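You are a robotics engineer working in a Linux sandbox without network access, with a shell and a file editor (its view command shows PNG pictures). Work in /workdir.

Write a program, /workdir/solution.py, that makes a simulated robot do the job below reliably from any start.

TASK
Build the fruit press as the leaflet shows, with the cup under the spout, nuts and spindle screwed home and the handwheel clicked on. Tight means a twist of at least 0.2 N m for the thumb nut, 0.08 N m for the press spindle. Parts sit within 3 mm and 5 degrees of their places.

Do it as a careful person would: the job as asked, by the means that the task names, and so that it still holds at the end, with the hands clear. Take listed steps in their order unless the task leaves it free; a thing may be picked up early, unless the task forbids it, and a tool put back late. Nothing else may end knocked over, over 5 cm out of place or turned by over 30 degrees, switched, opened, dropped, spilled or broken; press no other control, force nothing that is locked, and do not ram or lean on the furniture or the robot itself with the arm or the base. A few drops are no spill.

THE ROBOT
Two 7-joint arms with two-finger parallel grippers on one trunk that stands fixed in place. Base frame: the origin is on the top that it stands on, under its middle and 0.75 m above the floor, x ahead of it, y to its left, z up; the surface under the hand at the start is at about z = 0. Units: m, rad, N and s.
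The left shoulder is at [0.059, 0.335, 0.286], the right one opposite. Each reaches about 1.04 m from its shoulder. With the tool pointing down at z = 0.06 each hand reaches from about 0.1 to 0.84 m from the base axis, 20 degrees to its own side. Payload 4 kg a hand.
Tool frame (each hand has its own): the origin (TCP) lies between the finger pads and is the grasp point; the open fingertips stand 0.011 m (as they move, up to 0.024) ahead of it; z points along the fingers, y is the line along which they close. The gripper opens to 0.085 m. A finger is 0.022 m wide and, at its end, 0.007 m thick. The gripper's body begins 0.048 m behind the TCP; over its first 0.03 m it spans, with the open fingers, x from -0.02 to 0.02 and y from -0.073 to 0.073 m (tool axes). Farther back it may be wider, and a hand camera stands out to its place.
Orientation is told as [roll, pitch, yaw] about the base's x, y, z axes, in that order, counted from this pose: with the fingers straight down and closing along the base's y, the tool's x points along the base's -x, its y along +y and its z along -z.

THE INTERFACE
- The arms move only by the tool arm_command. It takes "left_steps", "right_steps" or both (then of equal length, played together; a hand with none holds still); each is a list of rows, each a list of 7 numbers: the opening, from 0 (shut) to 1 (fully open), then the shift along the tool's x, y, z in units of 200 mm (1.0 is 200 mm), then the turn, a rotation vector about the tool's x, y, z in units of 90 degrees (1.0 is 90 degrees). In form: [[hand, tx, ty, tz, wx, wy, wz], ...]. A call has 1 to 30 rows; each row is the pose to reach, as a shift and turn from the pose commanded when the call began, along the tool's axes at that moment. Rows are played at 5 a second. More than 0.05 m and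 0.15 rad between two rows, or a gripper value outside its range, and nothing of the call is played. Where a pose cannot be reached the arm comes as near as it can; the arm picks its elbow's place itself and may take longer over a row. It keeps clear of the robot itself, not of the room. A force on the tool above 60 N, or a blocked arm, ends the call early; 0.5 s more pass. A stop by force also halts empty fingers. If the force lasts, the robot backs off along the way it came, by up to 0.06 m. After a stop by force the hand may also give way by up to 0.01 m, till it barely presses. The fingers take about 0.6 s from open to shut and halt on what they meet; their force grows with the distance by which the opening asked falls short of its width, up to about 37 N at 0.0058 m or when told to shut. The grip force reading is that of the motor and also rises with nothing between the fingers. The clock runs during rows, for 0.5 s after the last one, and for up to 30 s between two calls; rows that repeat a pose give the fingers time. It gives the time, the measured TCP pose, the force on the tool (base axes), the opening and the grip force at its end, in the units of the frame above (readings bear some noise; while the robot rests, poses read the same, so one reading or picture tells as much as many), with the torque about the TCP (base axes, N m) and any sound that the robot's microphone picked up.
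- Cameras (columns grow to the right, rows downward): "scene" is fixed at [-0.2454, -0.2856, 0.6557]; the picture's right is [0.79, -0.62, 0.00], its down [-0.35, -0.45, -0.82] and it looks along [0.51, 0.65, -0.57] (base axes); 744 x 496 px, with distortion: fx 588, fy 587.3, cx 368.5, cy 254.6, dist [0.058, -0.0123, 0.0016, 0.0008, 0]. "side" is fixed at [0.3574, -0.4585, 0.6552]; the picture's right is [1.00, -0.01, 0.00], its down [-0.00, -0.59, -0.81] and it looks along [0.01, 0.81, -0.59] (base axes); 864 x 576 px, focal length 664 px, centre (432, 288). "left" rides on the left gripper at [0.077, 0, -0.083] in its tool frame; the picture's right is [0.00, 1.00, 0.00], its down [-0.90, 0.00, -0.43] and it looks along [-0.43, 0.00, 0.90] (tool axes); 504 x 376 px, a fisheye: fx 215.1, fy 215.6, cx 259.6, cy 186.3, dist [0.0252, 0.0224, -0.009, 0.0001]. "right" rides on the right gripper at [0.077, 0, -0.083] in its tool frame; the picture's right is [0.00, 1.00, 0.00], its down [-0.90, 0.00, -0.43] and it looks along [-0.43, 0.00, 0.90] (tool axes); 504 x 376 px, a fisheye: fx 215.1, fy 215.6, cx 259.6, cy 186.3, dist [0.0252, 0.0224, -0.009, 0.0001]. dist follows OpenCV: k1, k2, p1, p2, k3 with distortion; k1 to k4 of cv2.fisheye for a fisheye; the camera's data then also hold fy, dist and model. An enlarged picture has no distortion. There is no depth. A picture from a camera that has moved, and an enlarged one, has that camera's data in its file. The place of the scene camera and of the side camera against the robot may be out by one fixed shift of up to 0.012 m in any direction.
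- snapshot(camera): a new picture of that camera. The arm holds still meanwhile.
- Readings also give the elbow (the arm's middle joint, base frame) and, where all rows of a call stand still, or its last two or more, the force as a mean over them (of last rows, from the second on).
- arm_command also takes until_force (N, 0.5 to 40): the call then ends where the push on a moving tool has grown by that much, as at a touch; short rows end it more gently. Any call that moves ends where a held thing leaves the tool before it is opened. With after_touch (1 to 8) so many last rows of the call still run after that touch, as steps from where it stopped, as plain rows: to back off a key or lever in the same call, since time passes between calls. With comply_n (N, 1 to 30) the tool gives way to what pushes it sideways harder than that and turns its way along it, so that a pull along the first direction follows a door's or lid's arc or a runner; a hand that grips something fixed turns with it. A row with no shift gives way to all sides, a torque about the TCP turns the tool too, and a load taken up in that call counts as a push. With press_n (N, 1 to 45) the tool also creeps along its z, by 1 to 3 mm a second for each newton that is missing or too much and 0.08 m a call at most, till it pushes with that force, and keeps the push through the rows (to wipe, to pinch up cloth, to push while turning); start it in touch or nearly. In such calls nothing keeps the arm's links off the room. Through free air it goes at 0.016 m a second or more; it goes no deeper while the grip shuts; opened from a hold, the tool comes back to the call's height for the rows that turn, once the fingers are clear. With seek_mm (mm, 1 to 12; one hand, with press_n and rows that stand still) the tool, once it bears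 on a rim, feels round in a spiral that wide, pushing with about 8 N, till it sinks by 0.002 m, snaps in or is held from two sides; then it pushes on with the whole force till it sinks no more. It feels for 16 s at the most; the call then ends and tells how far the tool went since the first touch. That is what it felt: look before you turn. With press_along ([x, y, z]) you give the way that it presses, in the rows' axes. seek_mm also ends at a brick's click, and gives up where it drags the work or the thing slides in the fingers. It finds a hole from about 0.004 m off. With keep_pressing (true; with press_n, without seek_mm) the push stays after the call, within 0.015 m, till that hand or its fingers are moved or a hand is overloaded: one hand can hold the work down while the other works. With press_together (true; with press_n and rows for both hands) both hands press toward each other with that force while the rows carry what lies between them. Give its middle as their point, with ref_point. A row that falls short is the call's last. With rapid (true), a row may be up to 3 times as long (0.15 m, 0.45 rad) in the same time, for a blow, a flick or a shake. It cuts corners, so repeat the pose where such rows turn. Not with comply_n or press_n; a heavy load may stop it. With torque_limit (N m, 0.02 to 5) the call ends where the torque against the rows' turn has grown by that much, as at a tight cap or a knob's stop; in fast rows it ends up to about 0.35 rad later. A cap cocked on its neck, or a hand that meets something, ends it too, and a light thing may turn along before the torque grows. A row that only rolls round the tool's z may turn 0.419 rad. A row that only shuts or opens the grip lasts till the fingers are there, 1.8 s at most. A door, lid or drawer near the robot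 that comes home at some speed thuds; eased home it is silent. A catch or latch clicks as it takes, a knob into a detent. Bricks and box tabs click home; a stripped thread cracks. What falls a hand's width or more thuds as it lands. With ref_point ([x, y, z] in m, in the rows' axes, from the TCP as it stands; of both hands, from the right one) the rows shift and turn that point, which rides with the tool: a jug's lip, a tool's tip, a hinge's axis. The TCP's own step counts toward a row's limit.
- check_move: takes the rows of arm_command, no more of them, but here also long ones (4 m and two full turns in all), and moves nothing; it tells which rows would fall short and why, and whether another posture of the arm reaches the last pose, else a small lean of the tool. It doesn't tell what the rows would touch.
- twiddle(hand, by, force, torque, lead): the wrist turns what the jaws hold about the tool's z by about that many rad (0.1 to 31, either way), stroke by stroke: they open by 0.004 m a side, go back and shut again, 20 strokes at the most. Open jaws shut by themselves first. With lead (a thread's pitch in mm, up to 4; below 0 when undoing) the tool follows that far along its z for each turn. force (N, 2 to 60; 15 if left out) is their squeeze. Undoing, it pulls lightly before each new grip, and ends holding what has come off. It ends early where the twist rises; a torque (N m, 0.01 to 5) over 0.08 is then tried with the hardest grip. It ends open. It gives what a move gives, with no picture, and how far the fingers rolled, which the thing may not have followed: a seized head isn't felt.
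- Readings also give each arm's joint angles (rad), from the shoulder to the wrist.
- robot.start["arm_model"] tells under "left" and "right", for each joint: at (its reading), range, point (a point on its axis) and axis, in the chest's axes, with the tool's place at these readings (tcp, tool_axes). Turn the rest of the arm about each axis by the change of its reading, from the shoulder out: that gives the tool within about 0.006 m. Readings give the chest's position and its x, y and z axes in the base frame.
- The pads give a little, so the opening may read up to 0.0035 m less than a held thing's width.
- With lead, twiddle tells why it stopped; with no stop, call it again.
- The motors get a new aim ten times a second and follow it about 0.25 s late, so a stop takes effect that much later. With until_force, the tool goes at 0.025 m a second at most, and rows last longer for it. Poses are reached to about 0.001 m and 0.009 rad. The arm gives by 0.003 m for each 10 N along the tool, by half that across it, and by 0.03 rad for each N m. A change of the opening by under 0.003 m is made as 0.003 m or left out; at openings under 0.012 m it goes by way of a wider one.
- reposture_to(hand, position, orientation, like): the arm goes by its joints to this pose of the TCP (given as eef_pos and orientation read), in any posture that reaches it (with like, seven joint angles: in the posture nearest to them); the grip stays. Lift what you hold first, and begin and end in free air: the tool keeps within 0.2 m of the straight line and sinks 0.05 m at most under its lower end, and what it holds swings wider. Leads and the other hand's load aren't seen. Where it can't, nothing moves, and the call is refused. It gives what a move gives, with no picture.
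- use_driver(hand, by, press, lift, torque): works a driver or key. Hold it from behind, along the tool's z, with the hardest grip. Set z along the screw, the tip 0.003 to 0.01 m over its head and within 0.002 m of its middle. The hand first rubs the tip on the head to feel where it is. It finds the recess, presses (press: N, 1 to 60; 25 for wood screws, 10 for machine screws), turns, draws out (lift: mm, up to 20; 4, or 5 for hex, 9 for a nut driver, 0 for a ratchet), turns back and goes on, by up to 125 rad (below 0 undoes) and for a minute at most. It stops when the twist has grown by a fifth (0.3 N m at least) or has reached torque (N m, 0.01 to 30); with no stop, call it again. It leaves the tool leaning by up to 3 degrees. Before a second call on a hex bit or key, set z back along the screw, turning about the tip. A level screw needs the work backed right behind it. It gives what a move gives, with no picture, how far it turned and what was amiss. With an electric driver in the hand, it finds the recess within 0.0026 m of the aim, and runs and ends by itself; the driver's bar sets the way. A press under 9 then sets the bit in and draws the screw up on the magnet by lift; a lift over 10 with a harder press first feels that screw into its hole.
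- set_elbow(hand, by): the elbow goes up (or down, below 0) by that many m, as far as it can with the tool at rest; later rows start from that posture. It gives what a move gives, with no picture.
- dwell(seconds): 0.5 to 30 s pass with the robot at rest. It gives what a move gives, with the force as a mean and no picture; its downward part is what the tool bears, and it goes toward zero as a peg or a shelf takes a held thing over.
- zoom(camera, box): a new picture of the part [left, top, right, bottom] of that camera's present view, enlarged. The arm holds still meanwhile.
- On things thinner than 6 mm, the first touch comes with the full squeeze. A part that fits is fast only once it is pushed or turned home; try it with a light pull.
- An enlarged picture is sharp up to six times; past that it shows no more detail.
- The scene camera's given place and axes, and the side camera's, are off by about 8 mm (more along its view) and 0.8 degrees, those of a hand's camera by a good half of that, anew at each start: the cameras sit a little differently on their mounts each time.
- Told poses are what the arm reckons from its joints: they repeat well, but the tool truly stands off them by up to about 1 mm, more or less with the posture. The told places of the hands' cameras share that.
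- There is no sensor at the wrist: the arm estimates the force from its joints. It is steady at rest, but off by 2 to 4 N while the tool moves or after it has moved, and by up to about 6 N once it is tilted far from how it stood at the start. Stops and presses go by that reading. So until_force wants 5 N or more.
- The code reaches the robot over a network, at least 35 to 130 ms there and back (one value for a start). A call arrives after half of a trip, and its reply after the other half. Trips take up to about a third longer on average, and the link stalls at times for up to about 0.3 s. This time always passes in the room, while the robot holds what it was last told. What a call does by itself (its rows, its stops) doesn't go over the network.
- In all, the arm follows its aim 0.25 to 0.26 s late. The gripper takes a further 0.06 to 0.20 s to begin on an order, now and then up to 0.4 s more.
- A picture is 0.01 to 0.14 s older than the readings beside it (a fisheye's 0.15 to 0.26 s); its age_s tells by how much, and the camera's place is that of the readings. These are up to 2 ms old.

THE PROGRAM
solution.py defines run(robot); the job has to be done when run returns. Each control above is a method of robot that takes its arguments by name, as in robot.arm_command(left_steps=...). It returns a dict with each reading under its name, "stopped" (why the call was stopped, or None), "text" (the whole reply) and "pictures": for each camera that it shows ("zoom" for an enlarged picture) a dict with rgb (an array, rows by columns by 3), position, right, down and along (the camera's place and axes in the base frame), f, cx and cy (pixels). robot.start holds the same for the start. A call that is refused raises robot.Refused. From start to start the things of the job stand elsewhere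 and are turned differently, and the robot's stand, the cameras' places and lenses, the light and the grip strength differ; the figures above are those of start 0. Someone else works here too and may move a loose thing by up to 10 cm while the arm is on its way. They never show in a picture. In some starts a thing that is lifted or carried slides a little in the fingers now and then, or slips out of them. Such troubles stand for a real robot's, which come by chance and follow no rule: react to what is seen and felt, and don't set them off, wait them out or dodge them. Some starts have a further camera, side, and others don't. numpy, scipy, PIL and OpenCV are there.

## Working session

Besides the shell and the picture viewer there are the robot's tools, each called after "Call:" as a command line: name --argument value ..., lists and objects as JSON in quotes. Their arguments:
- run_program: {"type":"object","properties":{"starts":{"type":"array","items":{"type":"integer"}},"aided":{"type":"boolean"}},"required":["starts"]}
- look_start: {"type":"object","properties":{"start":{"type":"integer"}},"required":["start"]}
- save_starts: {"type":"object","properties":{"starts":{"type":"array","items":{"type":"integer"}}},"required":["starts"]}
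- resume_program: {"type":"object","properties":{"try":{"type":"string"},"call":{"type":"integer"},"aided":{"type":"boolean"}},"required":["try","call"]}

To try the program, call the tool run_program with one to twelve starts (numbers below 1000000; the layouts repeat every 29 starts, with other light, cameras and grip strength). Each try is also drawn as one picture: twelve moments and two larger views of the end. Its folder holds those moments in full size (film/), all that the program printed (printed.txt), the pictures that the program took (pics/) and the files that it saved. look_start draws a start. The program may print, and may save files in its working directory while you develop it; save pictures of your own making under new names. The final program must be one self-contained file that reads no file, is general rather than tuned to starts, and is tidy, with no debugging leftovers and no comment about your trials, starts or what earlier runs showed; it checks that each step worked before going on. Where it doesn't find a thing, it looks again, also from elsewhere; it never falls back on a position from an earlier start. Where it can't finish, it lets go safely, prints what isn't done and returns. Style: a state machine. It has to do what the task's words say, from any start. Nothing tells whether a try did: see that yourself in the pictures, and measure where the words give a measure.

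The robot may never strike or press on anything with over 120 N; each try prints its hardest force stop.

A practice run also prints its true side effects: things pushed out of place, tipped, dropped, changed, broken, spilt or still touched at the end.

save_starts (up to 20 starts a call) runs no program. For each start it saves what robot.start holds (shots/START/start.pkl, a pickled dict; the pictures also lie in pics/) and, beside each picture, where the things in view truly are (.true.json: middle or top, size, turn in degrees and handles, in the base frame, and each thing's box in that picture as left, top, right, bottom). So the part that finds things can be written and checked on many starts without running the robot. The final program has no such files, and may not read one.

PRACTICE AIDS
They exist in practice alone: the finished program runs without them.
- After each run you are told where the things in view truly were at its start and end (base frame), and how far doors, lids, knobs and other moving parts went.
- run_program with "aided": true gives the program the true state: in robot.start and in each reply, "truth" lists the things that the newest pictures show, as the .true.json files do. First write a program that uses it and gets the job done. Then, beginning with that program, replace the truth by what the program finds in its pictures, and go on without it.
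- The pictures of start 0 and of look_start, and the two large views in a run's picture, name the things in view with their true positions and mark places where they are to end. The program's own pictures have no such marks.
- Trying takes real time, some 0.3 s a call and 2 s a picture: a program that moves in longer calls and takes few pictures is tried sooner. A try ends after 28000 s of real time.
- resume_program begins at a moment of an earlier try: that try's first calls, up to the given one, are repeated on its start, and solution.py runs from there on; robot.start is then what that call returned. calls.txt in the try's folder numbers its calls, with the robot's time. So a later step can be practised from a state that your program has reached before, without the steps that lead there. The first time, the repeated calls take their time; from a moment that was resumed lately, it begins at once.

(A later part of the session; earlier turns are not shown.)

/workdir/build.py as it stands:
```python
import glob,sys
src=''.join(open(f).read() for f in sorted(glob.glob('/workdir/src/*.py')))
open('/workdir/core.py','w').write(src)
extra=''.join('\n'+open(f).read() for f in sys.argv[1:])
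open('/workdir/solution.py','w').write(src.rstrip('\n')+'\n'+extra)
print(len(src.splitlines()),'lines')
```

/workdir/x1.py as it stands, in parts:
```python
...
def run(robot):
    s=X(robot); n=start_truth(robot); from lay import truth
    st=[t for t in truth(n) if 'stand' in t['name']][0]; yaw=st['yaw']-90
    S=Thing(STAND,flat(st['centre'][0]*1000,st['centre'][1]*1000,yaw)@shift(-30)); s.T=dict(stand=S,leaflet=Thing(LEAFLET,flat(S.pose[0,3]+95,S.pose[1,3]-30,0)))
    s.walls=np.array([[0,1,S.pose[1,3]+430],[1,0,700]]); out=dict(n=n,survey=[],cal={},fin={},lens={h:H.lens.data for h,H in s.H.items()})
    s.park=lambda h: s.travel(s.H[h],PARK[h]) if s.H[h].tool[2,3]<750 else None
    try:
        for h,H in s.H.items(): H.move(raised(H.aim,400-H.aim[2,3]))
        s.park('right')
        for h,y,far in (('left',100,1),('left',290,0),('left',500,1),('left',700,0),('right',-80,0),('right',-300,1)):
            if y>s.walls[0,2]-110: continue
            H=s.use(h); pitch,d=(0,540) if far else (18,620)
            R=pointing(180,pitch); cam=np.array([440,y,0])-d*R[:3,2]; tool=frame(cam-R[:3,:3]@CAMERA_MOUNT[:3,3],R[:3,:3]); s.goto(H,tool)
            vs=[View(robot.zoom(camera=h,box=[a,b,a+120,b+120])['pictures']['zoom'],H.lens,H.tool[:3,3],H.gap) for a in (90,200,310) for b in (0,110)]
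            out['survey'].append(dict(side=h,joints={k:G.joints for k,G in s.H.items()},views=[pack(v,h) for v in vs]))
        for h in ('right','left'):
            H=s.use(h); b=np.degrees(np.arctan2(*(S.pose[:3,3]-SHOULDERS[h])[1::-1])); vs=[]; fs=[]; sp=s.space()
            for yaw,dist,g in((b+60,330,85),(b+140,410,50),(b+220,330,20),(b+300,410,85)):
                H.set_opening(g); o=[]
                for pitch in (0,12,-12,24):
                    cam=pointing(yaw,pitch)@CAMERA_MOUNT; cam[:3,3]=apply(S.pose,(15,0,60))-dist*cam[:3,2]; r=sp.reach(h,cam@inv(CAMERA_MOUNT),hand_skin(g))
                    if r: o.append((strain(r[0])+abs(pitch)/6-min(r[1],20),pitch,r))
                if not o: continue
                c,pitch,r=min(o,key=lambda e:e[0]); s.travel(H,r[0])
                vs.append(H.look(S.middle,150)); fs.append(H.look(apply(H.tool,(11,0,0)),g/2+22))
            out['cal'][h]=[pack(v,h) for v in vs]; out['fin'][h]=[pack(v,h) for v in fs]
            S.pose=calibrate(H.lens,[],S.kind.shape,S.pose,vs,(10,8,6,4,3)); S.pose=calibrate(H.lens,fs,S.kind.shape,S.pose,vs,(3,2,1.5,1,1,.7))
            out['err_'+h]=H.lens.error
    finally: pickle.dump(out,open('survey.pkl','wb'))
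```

Call:
run_program --starts '[0,1,2,3,4,5,6,7,8,9,10,11]' --aided true

```text
start 0: the program ran to its end; ended at 100 s after 76 calls; force stops 0; side effects: none; picture: runs/024_start0/film.png
truly, at the start (base frame, m): press stand middle [0.359, 0.338, 0.101], turned -92.0 degrees; juice cup middle [0.421, 0.64, 0.02], turned 78.0 degrees; juice pan middle [0.422, 0.52, 0.012], turned -90.0 degrees; oak stave middle [0.247, 0.113, 0.047], turned -78.0 degrees; oak stave middle [0.263, 0.043, 0.047], turned -78.0 degrees; oak stave middle [0.286, 0.122, 0.047], turned -78.0 degrees; oak stave middle [0.302, 0.051, 0.047], turned -78.0 degrees; oak stave middle [0.325, 0.13, 0.047], turned -78.0 degrees; oak stave middle [0.341, 0.06, 0.047], turned -78.0 degrees; basket hoop middle [0.143, 0.601, 0.008], turned 161.0 degrees; press plunger middle [0.441, 0.156, 0.039], turned -93.0 degrees; press yoke middle [0.134, 0.153, 0.01], turned 108.0 degrees; thumb nut middle [0.448, 0.71, 0.008], turned -26.0 degrees; thumb nut middle [0.205, 0.414, 0.008], turned -140.0 degrees; press spindle middle [0.514, 0.014, 0.014], turned -62.0 degrees; handwheel middle [0.598, 0.013, 0.009], turned -113.0 degrees
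truly, at the end (base frame, m): press stand middle [0.359, 0.338, 0.101], turned -92.0 degrees; juice cup middle [0.421, 0.64, 0.02], turned 78.0 degrees; juice pan middle [0.422, 0.52, 0.012], turned -90.0 degrees; oak stave middle [0.247, 0.113, 0.047], turned -78.0 degrees; oak stave middle [0.263, 0.043, 0.047], turned -78.0 degrees; oak stave middle [0.286, 0.122, 0.047], turned -78.0 degrees; oak stave middle [0.302, 0.051, 0.047], turned -78.0 degrees; oak stave middle [0.325, 0.13, 0.047], turned -78.0 degrees; oak stave middle [0.341, 0.06, 0.047], turned -78.0 degrees; basket hoop middle [0.143, 0.601, 0.008], turned 161.0 degrees; press plunger middle [0.441, 0.156, 0.039], turned -93.0 degrees; press yoke middle [0.134, 0.153, 0.01], turned 108.0 degrees; thumb nut middle [0.448, 0.71, 0.008], turned -26.0 degrees; thumb nut middle [0.205, 0.414, 0.008], turned -140.0 degrees; press spindle middle [0.514, 0.014, 0.014], turned -62.0 degrees; handwheel middle [0.598, 0.013, 0.009], turned -113.0 degrees

start 1: the program ran to its end; ended at 105 s after 64 calls; force stops 0; side effects: none; picture: runs/024_start1/film.png
truly, at the start (base frame, m): press stand middle [0.341, -0.033, 0.101], turned -89.0 degrees; juice cup middle [0.246, 0.115, 0.02], turned 84.0 degrees; juice pan middle [0.373, 0.179, 0.012], turned -91.0 degrees; oak stave middle [0.214, -0.184, 0.047], turned -102.0 degrees; oak stave middle [0.199, -0.255, 0.047], turned -102.0 degrees; oak stave middle [0.253, -0.192, 0.047], turned -102.0 degrees; oak stave middle [0.238, -0.263, 0.047], turned -102.0 degrees; oak stave middle [0.292, -0.2, 0.047], turned -102.0 degrees; oak stave middle [0.278, -0.271, 0.047], turned -102.0 degrees; basket hoop middle [0.055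, 0.17, 0.008], turned 112.0 degrees; press plunger middle [0.4, -0.217, 0.039], turned -77.0 degrees; press yoke middle [0.148, -0.02, 0.01], turned 121.0 degrees; thumb nut middle [0.34, 0.345, 0.008], turned 94.0 degrees; thumb nut middle [0.129, -0.245, 0.008], turned 22.0 degrees; press spindle middle [0.111, -0.15, 0.014], turned 179.0 degrees; handwheel middle [0.615, -0.304, 0.009], turned 128.0 degrees
truly, at the end (base frame, m): press stand middle [0.341, -0.033, 0.101], turned -89.0 degrees; juice cup middle [0.246, 0.115, 0.02], turned 84.0 degrees; juice pan middle [0.373, 0.179, 0.012], turned -91.0 degrees; oak stave middle [0.214, -0.184, 0.047], turned -102.0 degrees; oak stave middle [0.199, -0.255, 0.047], turned -102.0 degrees; oak stave middle [0.253, -0.192, 0.047], turned -102.0 degrees; oak stave middle [0.238, -0.263, 0.047], turned -102.0 degrees; oak stave middle [0.292, -0.2, 0.047], turned -102.0 degrees; oak stave middle [0.278, -0.271, 0.047], turned -102.0 degrees; basket hoop middle [0.055, 0.17, 0.008], turned 112.0 degrees; press plunger middle [0.4, -0.217, 0.039], turned -77.0 degrees; press yoke middle [0.148, -0.02, 0.01], turned 121.0 degrees; thumb nut middle [0.34, 0.345, 0.008], turned 94.0 degrees; thumb nut middle [0.129, -0.245, 0.008], turned 22.0 degrees; press spindle middle [0.111, -0.15, 0.014], turned 179.0 degrees; handwheel middle [0.615, -0.304, 0.009], turned 128.0 degrees

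start 2: the program ran to its end; ended at 109 s after 72 calls; force stops 0; side effects: none; picture: runs/024_start2/film.png
truly, at the start (base frame, m): press stand middle [0.378, 0.026, 0.101], turned -86.0 degrees; juice cup middle [0.177, 0.328, 0.02], turned 174.0 degrees; juice pan middle [0.402, 0.354, 0.012], turned -51.0 degrees; oak stave middle [0.249, -0.131, 0.047], turned -96.0 degrees; oak stave middle [0.242, -0.203, 0.047], turned -96.0 degrees; oak stave middle [0.289, -0.135, 0.047], turned -96.0 degrees; oak stave middle [0.282, -0.207, 0.047], turned -96.0 degrees; oak stave middle [0.328, -0.139, 0.047], turned -96.0 degrees; oak stave middle [0.321, -0.211, 0.047], turned -96.0 degrees; basket hoop middle [0.194, 0.216, 0.008], turned -22.0 degrees; press plunger middle [0.449, -0.152, 0.039], turned -106.0 degrees; press yoke middle [0.23, 0.02, 0.01], turned -90.0 degrees; thumb nut middle [0.163, 0.084, 0.008], turned 57.0 degrees; thumb nut middle [0.15, 0.031, 0.008], turned -93.0 degrees; press spindle middle [0.131, -0.175, 0.014], turned 99.0 degrees; handwheel middle [0.61, -0.295, 0.009], turned 97.0 degrees
truly, at the end (base frame, m): press stand middle [0.378, 0.026, 0.101], turned -86.0 degrees; juice cup middle [0.177, 0.328, 0.02], turned 174.0 degrees; juice pan middle [0.402, 0.354, 0.012], turned -51.0 degrees; oak stave middle [0.249, -0.131, 0.047], turned -96.0 degrees; oak stave middle [0.242, -0.203, 0.047], turned -96.0 degrees; oak stave middle [0.289, -0.135, 0.047], turned -96.0 degrees; oak stave middle [0.282, -0.207, 0.047], turned -96.0 degrees; oak stave middle [0.328, -0.139, 0.047], turned -96.0 degrees; oak stave middle [0.321, -0.211, 0.047], turned -96.0 degrees; basket hoop middle [0.194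, 0.216, 0.008], turned -22.0 degrees; press plunger middle [0.449, -0.152, 0.039], turned -106.0 degrees; press yoke middle [0.23, 0.02, 0.01], turned -90.0 degrees; thumb nut middle [0.163, 0.084, 0.008], turned 57.0 degrees; thumb nut middle [0.15, 0.031, 0.008], turned -93.0 degrees; press spindle middle [0.131, -0.175, 0.014], turned 99.0 degrees; handwheel middle [0.61, -0.295, 0.009], turned 97.0 degrees

start 3: the program ran to its end; ended at 110 s after 73 calls; force stops 0; side effects: none; picture: runs/024_start3/film.png
truly, at the start (base frame, m): press stand middle [0.326, -0.008, 0.101], turned -90.0 degrees; juice cup middle [0.248, 0.326, 0.02], turned -77.0 degrees; juice pan middle [0.365, 0.179, 0.012], turned -95.0 degrees; oak stave middle [0.198, -0.253, 0.047], turned -80.0 degrees; oak stave middle [0.21, -0.324, 0.047], turned -80.0 degrees; oak stave middle [0.237, -0.246, 0.047], turned -80.0 degrees; oak stave middle [0.25, -0.317, 0.047], turned -80.0 degrees; oak stave middle [0.276, -0.239, 0.047], turned -80.0 degrees; oak stave middle [0.289, -0.31, 0.047], turned -80.0 degrees; basket hoop middle [0.038, 0.121, 0.008], turned -95.0 degrees; press plunger middle [0.083, -0.183, 0.039], turned 32.0 degrees; press yoke middle [0.185, -0.048, 0.01], turned -89.0 degrees; thumb nut middle [0.112, -0.002, 0.008], turned 72.0 degrees; thumb nut middle [0.1, -0.066, 0.008], turned 36.0 degrees; press spindle middle [0.379, -0.359, 0.014], turned -6.0 degrees; handwheel middle [0.451, -0.254, 0.009], turned -5.0 degrees
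truly, at the end (base frame, m): press stand middle [0.326, -0.008, 0.101], turned -90.0 degrees; juice cup middle [0.248, 0.326, 0.02], turned -77.0 degrees; juice pan middle [0.365, 0.179, 0.012], turned -95.0 degrees; oak stave middle [0.198, -0.253, 0.047], turned -80.0 degrees; oak stave middle [0.21, -0.324, 0.047], turned -80.0 degrees; oak stave middle [0.237, -0.246, 0.047], turned -80.0 degrees; oak stave middle [0.25, -0.317, 0.047], turned -80.0 degrees; oak stave middle [0.276, -0.239, 0.047], turned -80.0 degrees; oak stave middle [0.289, -0.31, 0.047], turned -80.0 degrees; basket hoop middle [0.038, 0.121, 0.008], turned -95.0 degrees; press plunger middle [0.083, -0.183, 0.039], turned 32.0 degrees; press yoke middle [0.185, -0.048, 0.01], turned -89.0 degrees; thumb nut middle [0.112, -0.002, 0.008], turned 72.0 degrees; thumb nut middle [0.1, -0.066, 0.008], turned 36.0 degrees; press spindle middle [0.379, -0.359, 0.014], turned -6.0 degrees; handwheel middle [0.451, -0.254, 0.009], turned -5.0 degrees

start 4: the program ran to its end; ended at 108 s after 72 calls; force stops 0; side effects: none; picture: runs/024_start4/film.png
truly, at the start (base frame, m): press stand middle [0.391, 0.013, 0.101], turned -83.0 degrees; juice cup middle [0.327, 0.268, 0.02], turned 90.0 degrees; juice pan middle [0.483, 0.351, 0.012], turned -37.0 degrees; oak stave middle [0.286, -0.213, 0.047], turned -93.0 degrees; oak stave middle [0.282, -0.285, 0.047], turned -93.0 degrees; oak stave middle [0.326, -0.215, 0.047], turned -93.0 degrees; oak stave middle [0.322, -0.287, 0.047], turned -93.0 degrees; oak stave middle [0.366, -0.217, 0.047], turned -93.0 degrees; oak stave middle [0.362, -0.289, 0.047], turned -93.0 degrees; basket hoop middle [0.196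, 0.203, 0.008], turned -15.0 degrees; press plunger middle [0.112, 0.027, 0.039], turned 61.0 degrees; press yoke middle [0.232, 0.013, 0.01], turned -92.0 degrees; thumb nut middle [0.143, -0.062, 0.008], turned 151.0 degrees; thumb nut middle [0.168, -0.293, 0.008], turned 32.0 degrees; press spindle middle [0.459, -0.194, 0.014], turned -84.0 degrees; handwheel middle [0.558, -0.271, 0.009], turned -46.0 degrees
truly, at the end (base frame, m): press stand middle [0.391, 0.013, 0.101], turned -83.0 degrees; juice cup middle [0.327, 0.268, 0.02], turned 90.0 degrees; juice pan middle [0.483, 0.351, 0.012], turned -37.0 degrees; oak stave middle [0.286, -0.213, 0.047], turned -93.0 degrees; oak stave middle [0.282, -0.285, 0.047], turned -93.0 degrees; oak stave middle [0.326, -0.215, 0.047], turned -93.0 degrees; oak stave middle [0.322, -0.287, 0.047], turned -93.0 degrees; oak stave middle [0.366, -0.217, 0.047], turned -93.0 degrees; oak stave middle [0.362, -0.289, 0.047], turned -93.0 degrees; basket hoop middle [0.196, 0.203, 0.008], turned -15.0 degrees; press plunger middle [0.112, 0.027, 0.039], turned 61.0 degrees; press yoke middle [0.232, 0.013, 0.01], turned -92.0 degrees; thumb nut middle [0.143, -0.062, 0.008], turned 151.0 degrees; thumb nut middle [0.168, -0.293, 0.008], turned 32.0 degrees; press spindle middle [0.459, -0.194, 0.014], turned -84.0 degrees; handwheel middle [0.558, -0.271, 0.009], turned -46.0 degrees

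start 5: the program ran to its end; ended at 110 s after 73 calls; force stops 0; side effects: none; picture: runs/024_start5/film.png
truly, at the start (base frame, m): press stand middle [0.407, 0.072, 0.101], turned -87.0 degrees; juice cup middle [0.194, 0.294, 0.02], turned -131.0 degrees; juice pan middle [0.447, 0.364, 0.012], turned 140.0 degrees; oak stave middle [0.262, -0.158, 0.047], turned -95.0 degrees; oak stave middle [0.256, -0.23, 0.047], turned -95.0 degrees; oak stave middle [0.302, -0.162, 0.047], turned -95.0 degrees; oak stave middle [0.296, -0.233, 0.047], turned -95.0 degrees; oak stave middle [0.342, -0.165, 0.047], turned -95.0 degrees; oak stave middle [0.336, -0.237, 0.047], turned -95.0 degrees; basket hoop middle [0.158, 0.15, 0.008], turned -81.0 degrees; press plunger middle [0.447, -0.131, 0.039], turned -91.0 degrees; press yoke middle [0.154, -0.106, 0.01], turned -109.0 degrees; thumb nut middle [0.164, 0.04, 0.008], turned -141.0 degrees; thumb nut middle [0.269, 0.036, 0.008], turned 114.0 degrees; press spindle middle [0.493, -0.244, 0.014], turned -35.0 degrees; handwheel middle [0.56, -0.362, 0.009], turned 116.0 degrees
truly, at the end (base frame, m): press stand middle [0.407, 0.072, 0.101], turned -87.0 degrees; juice cup middle [0.194, 0.294, 0.02], turned -131.0 degrees; juice pan middle [0.447, 0.364, 0.012], turned 140.0 degrees; oak stave middle [0.262, -0.158, 0.047], turned -95.0 degrees; oak stave middle [0.256, -0.23, 0.047], turned -95.0 degrees; oak stave middle [0.302, -0.162, 0.047], turned -95.0 degrees; oak stave middle [0.296, -0.233, 0.047], turned -95.0 degrees; oak stave middle [0.342, -0.165, 0.047], turned -95.0 degrees; oak stave middle [0.336, -0.237, 0.047], turned -95.0 degrees; basket hoop middle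 [0.158, 0.15, 0.008], turned -81.0 degrees; press plunger middle [0.447, -0.131, 0.039], turned -91.0 degrees; press yoke middle [0.154, -0.106, 0.01], turned -109.0 degrees; thumb nut middle [0.164, 0.04, 0.008], turned -141.0 degrees; thumb nut middle [0.269, 0.036, 0.008], turned 114.0 degrees; press spindle middle [0.493, -0.244, 0.014], turned -35.0 degrees; handwheel middle [0.56, -0.362, 0.009], turned 116.0 degrees

start 6: the program ran to its end; ended at 109 s after 72 calls; force stops 0; side effects: none; picture: runs/024_start6/film.png
truly, at the start (base frame, m): press stand middle [0.371, 0.028, 0.101], turned -88.0 degrees; juice cup middle [0.139, 0.194, 0.02], turned -89.0 degrees; juice pan middle [0.433, 0.235, 0.012], turned -91.0 degrees; oak stave middle [0.273, -0.167, 0.047], turned -90.0 degrees; oak stave middle [0.274, -0.239, 0.047], turned -90.0 degrees; oak stave middle [0.313, -0.167, 0.047], turned -90.0 degrees; oak stave middle [0.314, -0.239, 0.047], turned -90.0 degrees; oak stave middle [0.353, -0.167, 0.047], turned -90.0 degrees; oak stave middle [0.354, -0.239, 0.047], turned -90.0 degrees; basket hoop middle [0.259, 0.272, 0.008], turned -88.0 degrees; press plunger middle [0.434, -0.161, 0.039], turned 172.0 degrees; press yoke middle [0.213, 0.009, 0.01], turned -92.0 degrees; thumb nut middle [0.222, 0.162, 0.008], turned 26.0 degrees; thumb nut middle [0.152, -0.102, 0.008], turned 78.0 degrees; press spindle middle [0.124, -0.185, 0.014], turned 162.0 degrees; handwheel middle [0.579, -0.228, 0.009], turned -54.0 degrees
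truly, at the end (base frame, m): press stand middle [0.371, 0.028, 0.101], turned -88.0 degrees; juice cup middle [0.139, 0.194, 0.02], turned -89.0 degrees; juice pan middle [0.433, 0.235, 0.012], turned -91.0 degrees; oak stave middle [0.273, -0.167, 0.047], turned -90.0 degrees; oak stave middle [0.274, -0.239, 0.047], turned -90.0 degrees; oak stave middle [0.313, -0.167, 0.047], turned -90.0 degrees; oak stave middle [0.314, -0.239, 0.047], turned -90.0 degrees; oak stave middle [0.353, -0.167, 0.047], turned -90.0 degrees; oak stave middle [0.354, -0.239, 0.047], turned -90.0 degrees; basket hoop middle [0.259, 0.272, 0.008], turned -88.0 degrees; press plunger middle [0.434, -0.161, 0.039], turned 172.0 degrees; press yoke middle [0.213, 0.009, 0.01], turned -92.0 degrees; thumb nut middle [0.222, 0.162, 0.008], turned 26.0 degrees; thumb nut middle [0.152, -0.102, 0.008], turned 78.0 degrees; press spindle middle [0.124, -0.185, 0.014], turned 162.0 degrees; handwheel middle [0.579, -0.228, 0.009], turned -54.0 degrees

start 7: the program ran to its end; ended at 109 s after 72 calls; force stops 0; side effects: none; picture: runs/024_start7/film.png
truly, at the start (base frame, m): press stand middle [0.403, 0.033, 0.101], turned -83.0 degrees; juice cup middle [0.281, 0.362, 0.02], turned 170.0 degrees; juice pan middle [0.428, 0.291, 0.012], turned 150.0 degrees; oak stave middle [0.203, -0.181, 0.047], turned -82.0 degrees; oak stave middle [0.213, -0.252, 0.047], turned -82.0 degrees; oak stave middle [0.243, -0.175, 0.047], turned -82.0 degrees; oak stave middle [0.252, -0.247, 0.047], turned -82.0 degrees; oak stave middle [0.282, -0.17, 0.047], turned -82.0 degrees; oak stave middle [0.292, -0.241, 0.047], turned -82.0 degrees; basket hoop middle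 [0.152, 0.206, 0.008], turned -4.0 degrees; press plunger middle [0.442, -0.146, 0.039], turned -1.0 degrees; press yoke middle [0.168, 0.033, 0.01], turned 167.0 degrees; thumb nut middle [0.259, 0.105, 0.008], turned -110.0 degrees; thumb nut middle [0.125, -0.056, 0.008], turned 140.0 degrees; press spindle middle [0.374, -0.191, 0.014], turned -92.0 degrees; handwheel middle [0.511, -0.323, 0.009], turned -123.0 degrees
truly, at the end (base frame, m): press stand middle [0.403, 0.033, 0.101], turned -83.0 degrees; juice cup middle [0.281, 0.362, 0.02], turned 170.0 degrees; juice pan middle [0.428, 0.291, 0.012], turned 150.0 degrees; oak stave middle [0.203, -0.181, 0.047], turned -82.0 degrees; oak stave middle [0.213, -0.252, 0.047], turned -82.0 degrees; oak stave middle [0.243, -0.175, 0.047], turned -82.0 degrees; oak stave middle [0.252, -0.247, 0.047], turned -82.0 degrees; oak stave middle [0.282, -0.17, 0.047], turned -82.0 degrees; oak stave middle [0.292, -0.241, 0.047], turned -82.0 degrees; basket hoop middle [0.152, 0.206, 0.008], turned -4.0 degrees; press plunger middle [0.442, -0.146, 0.039], turned -1.0 degrees; press yoke middle [0.168, 0.033, 0.01], turned 167.0 degrees; thumb nut middle [0.259, 0.105, 0.008], turned -110.0 degrees; thumb nut middle [0.125, -0.056, 0.008], turned 140.0 degrees; press spindle middle [0.374, -0.191, 0.014], turned -92.0 degrees; handwheel middle [0.511, -0.323, 0.009], turned -123.0 degrees

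start 8: the program ran to its end; ended at 111 s after 77 calls; force stops 0; side effects: none; picture: runs/024_start8/film.png
truly, at the start (base frame, m): press stand middle [0.394, 0.22, 0.101], turned -93.0 degrees; juice cup middle [0.107, 0.473, 0.02], turned -171.0 degrees; juice pan middle [0.4, 0.428, 0.012], turned 9.0 degrees; oak stave middle [0.255, 0.004, 0.047], turned -97.0 degrees; oak stave middle [0.247, -0.068, 0.047], turned -97.0 degrees; oak stave middle [0.295, -0.001, 0.047], turned -97.0 degrees; oak stave middle [0.286, -0.072, 0.047], turned -97.0 degrees; oak stave middle [0.335, -0.005, 0.047], turned -97.0 degrees; oak stave middle [0.326, -0.077, 0.047], turned -97.0 degrees; basket hoop middle [0.408, 0.603, 0.008], turned 80.0 degrees; press plunger middle [0.426, 0.025, 0.039], turned -81.0 degrees; press yoke middle [0.111, 0.173, 0.01], turned -97.0 degrees; thumb nut middle [0.227, 0.156, 0.008], turned 4.0 degrees; thumb nut middle [0.247, 0.425, 0.008], turned -171.0 degrees; press spindle middle [0.482, -0.157, 0.014], turned 172.0 degrees; handwheel middle [0.562, -0.083, 0.009], turned -70.0 degrees
truly, at the end (base frame, m): press stand middle [0.394, 0.22, 0.101], turned -93.0 degrees; juice cup middle [0.107, 0.473, 0.02], turned -171.0 degrees; juice pan middle [0.4, 0.428, 0.012], turned 9.0 degrees; oak stave middle [0.255, 0.004, 0.047], turned -97.0 degrees; oak stave middle [0.247, -0.068, 0.047], turned -97.0 degrees; oak stave middle [0.295, -0.001, 0.047], turned -97.0 degrees; oak stave middle [0.286, -0.072, 0.047], turned -97.0 degrees; oak stave middle [0.335, -0.005, 0.047], turned -97.0 degrees; oak stave middle [0.326, -0.077, 0.047], turned -97.0 degrees; basket hoop middle [0.408, 0.603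, 0.008], turned 80.0 degrees; press plunger middle [0.426, 0.025, 0.039], turned -81.0 degrees; press yoke middle [0.111, 0.173, 0.01], turned -97.0 degrees; thumb nut middle [0.227, 0.156, 0.008], turned 4.0 degrees; thumb nut middle [0.247, 0.425, 0.008], turned -171.0 degrees; press spindle middle [0.482, -0.157, 0.014], turned 172.0 degrees; handwheel middle [0.562, -0.083, 0.009], turned -70.0 degrees

start 9: the program crashed; ended at 25 s after 12 calls; force stops 0; side effects: none; picture: runs/024_start9/film.png
truly, at the start (base frame, m): press stand middle [0.353, -0.045, 0.101], turned -80.0 degrees; juice cup middle [0.352, 0.388, 0.02], turned -101.0 degrees; juice pan middle [0.326, 0.186, 0.012], turned -89.0 degrees; oak stave middle [0.154, -0.23, 0.047], turned -78.0 degrees; oak stave middle [0.168, -0.3, 0.047], turned -78.0 degrees; oak stave middle [0.193, -0.221, 0.047], turned -78.0 degrees; oak stave middle [0.207, -0.292, 0.047], turned -78.0 degrees; oak stave middle [0.232, -0.213, 0.047], turned -78.0 degrees; oak stave middle [0.247, -0.284, 0.047], turned -78.0 degrees; basket hoop middle [0.083, 0.176, 0.008], turned -127.0 degrees; press plunger middle [0.38, -0.21, 0.039], turned -90.0 degrees; press yoke middle [0.178, -0.019, 0.01], turned -84.0 degrees; thumb nut middle [0.166, 0.285, 0.008], turned -127.0 degrees; thumb nut middle [0.104, 0.061, 0.008], turned -172.0 degrees; press spindle middle [0.414, -0.325, 0.014], turned -107.0 degrees; handwheel middle [0.593, -0.298, 0.009], turned 134.0 degrees
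truly, at the end (base frame, m): press stand middle [0.353, -0.045, 0.101], turned -80.0 degrees; juice cup middle [0.352, 0.388, 0.02], turned -101.0 degrees; juice pan middle [0.326, 0.186, 0.012], turned -89.0 degrees; oak stave middle [0.154, -0.23, 0.047], turned -78.0 degrees; oak stave middle [0.168, -0.3, 0.047], turned -78.0 degrees; oak stave middle [0.193, -0.221, 0.047], turned -78.0 degrees; oak stave middle [0.207, -0.292, 0.047], turned -78.0 degrees; oak stave middle [0.232, -0.213, 0.047], turned -78.0 degrees; oak stave middle [0.247, -0.284, 0.047], turned -78.0 degrees; basket hoop middle [0.083, 0.176, 0.008], turned -127.0 degrees; press plunger middle [0.38, -0.21, 0.039], turned -90.0 degrees; press yoke middle [0.178, -0.019, 0.01], turned -84.0 degrees; thumb nut middle [0.166, 0.285, 0.008], turned -127.0 degrees; thumb nut middle [0.104, 0.061, 0.008], turned -172.0 degrees; press spindle middle [0.414, -0.325, 0.014], turned -107.0 degrees; handwheel middle [0.593, -0.298, 0.009], turned 134.0 degrees
Traceback (most recent call last):
  File "solution.py", line 979, in run
    H=s.use(h); pitch,d=(0,540) if far else (18,620)
  File "solution.py", line 894, in use
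    s.park('left' if h=='right' else 'right'); return s.H[h]
    ~~~~~~^^^^^^^^^^^^^^^^^^^^^^^^^^^^^^^^^^^
  File "solution.py", line 973, in <lambda>
    s.park=lambda h: s.travel(s.H[h],PARK[h]) if s.H[h].tool[2,3]<750 else None
                     ~~~~~~~~^^^^^^^^^^^^^^^^
  File "solution.py", line 888, in travel
    raise RuntimeError('no route')
RuntimeError: no route

start 10: the program ran to its end; ended at 113 s after 74 calls; force stops 0; side effects: none; picture: runs/024_start10/film.png
truly, at the start (base frame, m): press stand middle [0.39, 0.005, 0.101], turned -90.0 degrees; juice cup middle [0.25, 0.365, 0.02], turned 80.0 degrees; juice pan middle [0.552, 0.282, 0.012], turned -92.0 degrees; oak stave middle [0.222, -0.203, 0.047], turned -70.0 degrees; oak stave middle [0.247, -0.271, 0.047], turned -70.0 degrees; oak stave middle [0.26, -0.19, 0.047], turned -70.0 degrees; oak stave middle [0.284, -0.258, 0.047], turned -70.0 degrees; oak stave middle [0.297, -0.176, 0.047], turned -70.0 degrees; oak stave middle [0.322, -0.244, 0.047], turned -70.0 degrees; basket hoop middle [0.287, 0.186, 0.008], turned 180.0 degrees; press plunger middle [0.429, -0.166, 0.039], turned -81.0 degrees; press yoke middle [0.157, -0.011, 0.01], turned -98.0 degrees; thumb nut middle [0.42, 0.432, 0.008], turned 114.0 degrees; thumb nut middle [0.426, 0.166, 0.008], turned -10.0 degrees; press spindle middle [0.231, -0.075, 0.014], turned 129.0 degrees; handwheel middle [0.633, -0.327, 0.009], turned 128.0 degrees
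truly, at the end (base frame, m): press stand middle [0.39, 0.005, 0.101], turned -90.0 degrees; juice cup middle [0.25, 0.365, 0.02], turned 80.0 degrees; juice pan middle [0.552, 0.282, 0.012], turned -92.0 degrees; oak stave middle [0.222, -0.203, 0.047], turned -70.0 degrees; oak stave middle [0.247, -0.271, 0.047], turned -70.0 degrees; oak stave middle [0.26, -0.19, 0.047], turned -70.0 degrees; oak stave middle [0.284, -0.258, 0.047], turned -70.0 degrees; oak stave middle [0.297, -0.176, 0.047], turned -70.0 degrees; oak stave middle [0.322, -0.244, 0.047], turned -70.0 degrees; basket hoop middle [0.287, 0.186, 0.008], turned 180.0 degrees; press plunger middle [0.429, -0.166, 0.039], turned -81.0 degrees; press yoke middle [0.157, -0.011, 0.01], turned -98.0 degrees; thumb nut middle [0.42, 0.432, 0.008], turned 114.0 degrees; thumb nut middle [0.426, 0.166, 0.008], turned -10.0 degrees; press spindle middle [0.231, -0.075, 0.014], turned 129.0 degrees; handwheel middle [0.633, -0.327, 0.009], turned 128.0 degrees

start 11: the program ran to its end; ended at 93 s after 75 calls; force stops 0; side effects: none; picture: runs/024_start11/film.png
truly, at the start (base frame, m): press stand middle [0.38, 0.405, 0.101], turned -89.0 degrees; juice cup middle [0.391, 0.812, 0.02], turned -44.0 degrees; juice pan middle [0.388, 0.622, 0.012], turned -91.0 degrees; oak stave middle [0.249, 0.21, 0.047], turned -98.0 degrees; oak stave middle [0.239, 0.139, 0.047], turned -98.0 degrees; oak stave middle [0.289, 0.204, 0.047], turned -98.0 degrees; oak stave middle [0.278, 0.133, 0.047], turned -98.0 degrees; oak stave middle [0.329, 0.199, 0.047], turned -98.0 degrees; oak stave middle [0.318, 0.127, 0.047], turned -98.0 degrees; basket hoop middle [0.123,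 0.655, 0.008], turned -40.0 degrees; press plunger middle [0.409, 0.244, 0.039], turned -96.0 degrees; press yoke middle [0.235, 0.452, 0.01], turned -85.0 degrees; thumb nut middle [0.168, 0.402, 0.008], turned -83.0 degrees; thumb nut middle [0.268, 0.587, 0.008], turned -112.0 degrees; press spindle middle [0.584, 0.117, 0.014], turned -136.0 degrees; handwheel middle [0.505, 0.189, 0.009], turned -90.0 degrees
truly, at the end (base frame, m): press stand middle [0.38, 0.405, 0.101], turned -89.0 degrees; juice cup middle [0.391, 0.812, 0.02], turned -44.0 degrees; juice pan middle [0.388, 0.622, 0.012], turned -91.0 degrees; oak stave middle [0.249, 0.21, 0.047], turned -98.0 degrees; oak stave middle [0.239, 0.139, 0.047], turned -98.0 degrees; oak stave middle [0.289, 0.204, 0.047], turned -98.0 degrees; oak stave middle [0.278, 0.133, 0.047], turned -98.0 degrees; oak stave middle [0.329, 0.199, 0.047], turned -98.0 degrees; oak stave middle [0.318, 0.127, 0.047], turned -98.0 degrees; basket hoop middle [0.123, 0.655, 0.008], turned -40.0 degrees; press plunger middle [0.409, 0.244, 0.039], turned -96.0 degrees; press yoke middle [0.235, 0.452, 0.01], turned -85.0 degrees; thumb nut middle [0.168, 0.402, 0.008], turned -83.0 degrees; thumb nut middle [0.268, 0.587, 0.008], turned -112.0 degrees; press spindle middle [0.584, 0.117, 0.014], turned -136.0 degrees; handwheel middle [0.505, 0.189, 0.009], turned -90.0 degrees
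```

```bash
cd /workdir && sed -i 's/\[0,1,S.pose\[1,3\]+430\]/[0,1,max(S.pose[1,3]+430,425)]/' x1.py && python3 build.py x0.py x1.py
```

```text
839 lines
```

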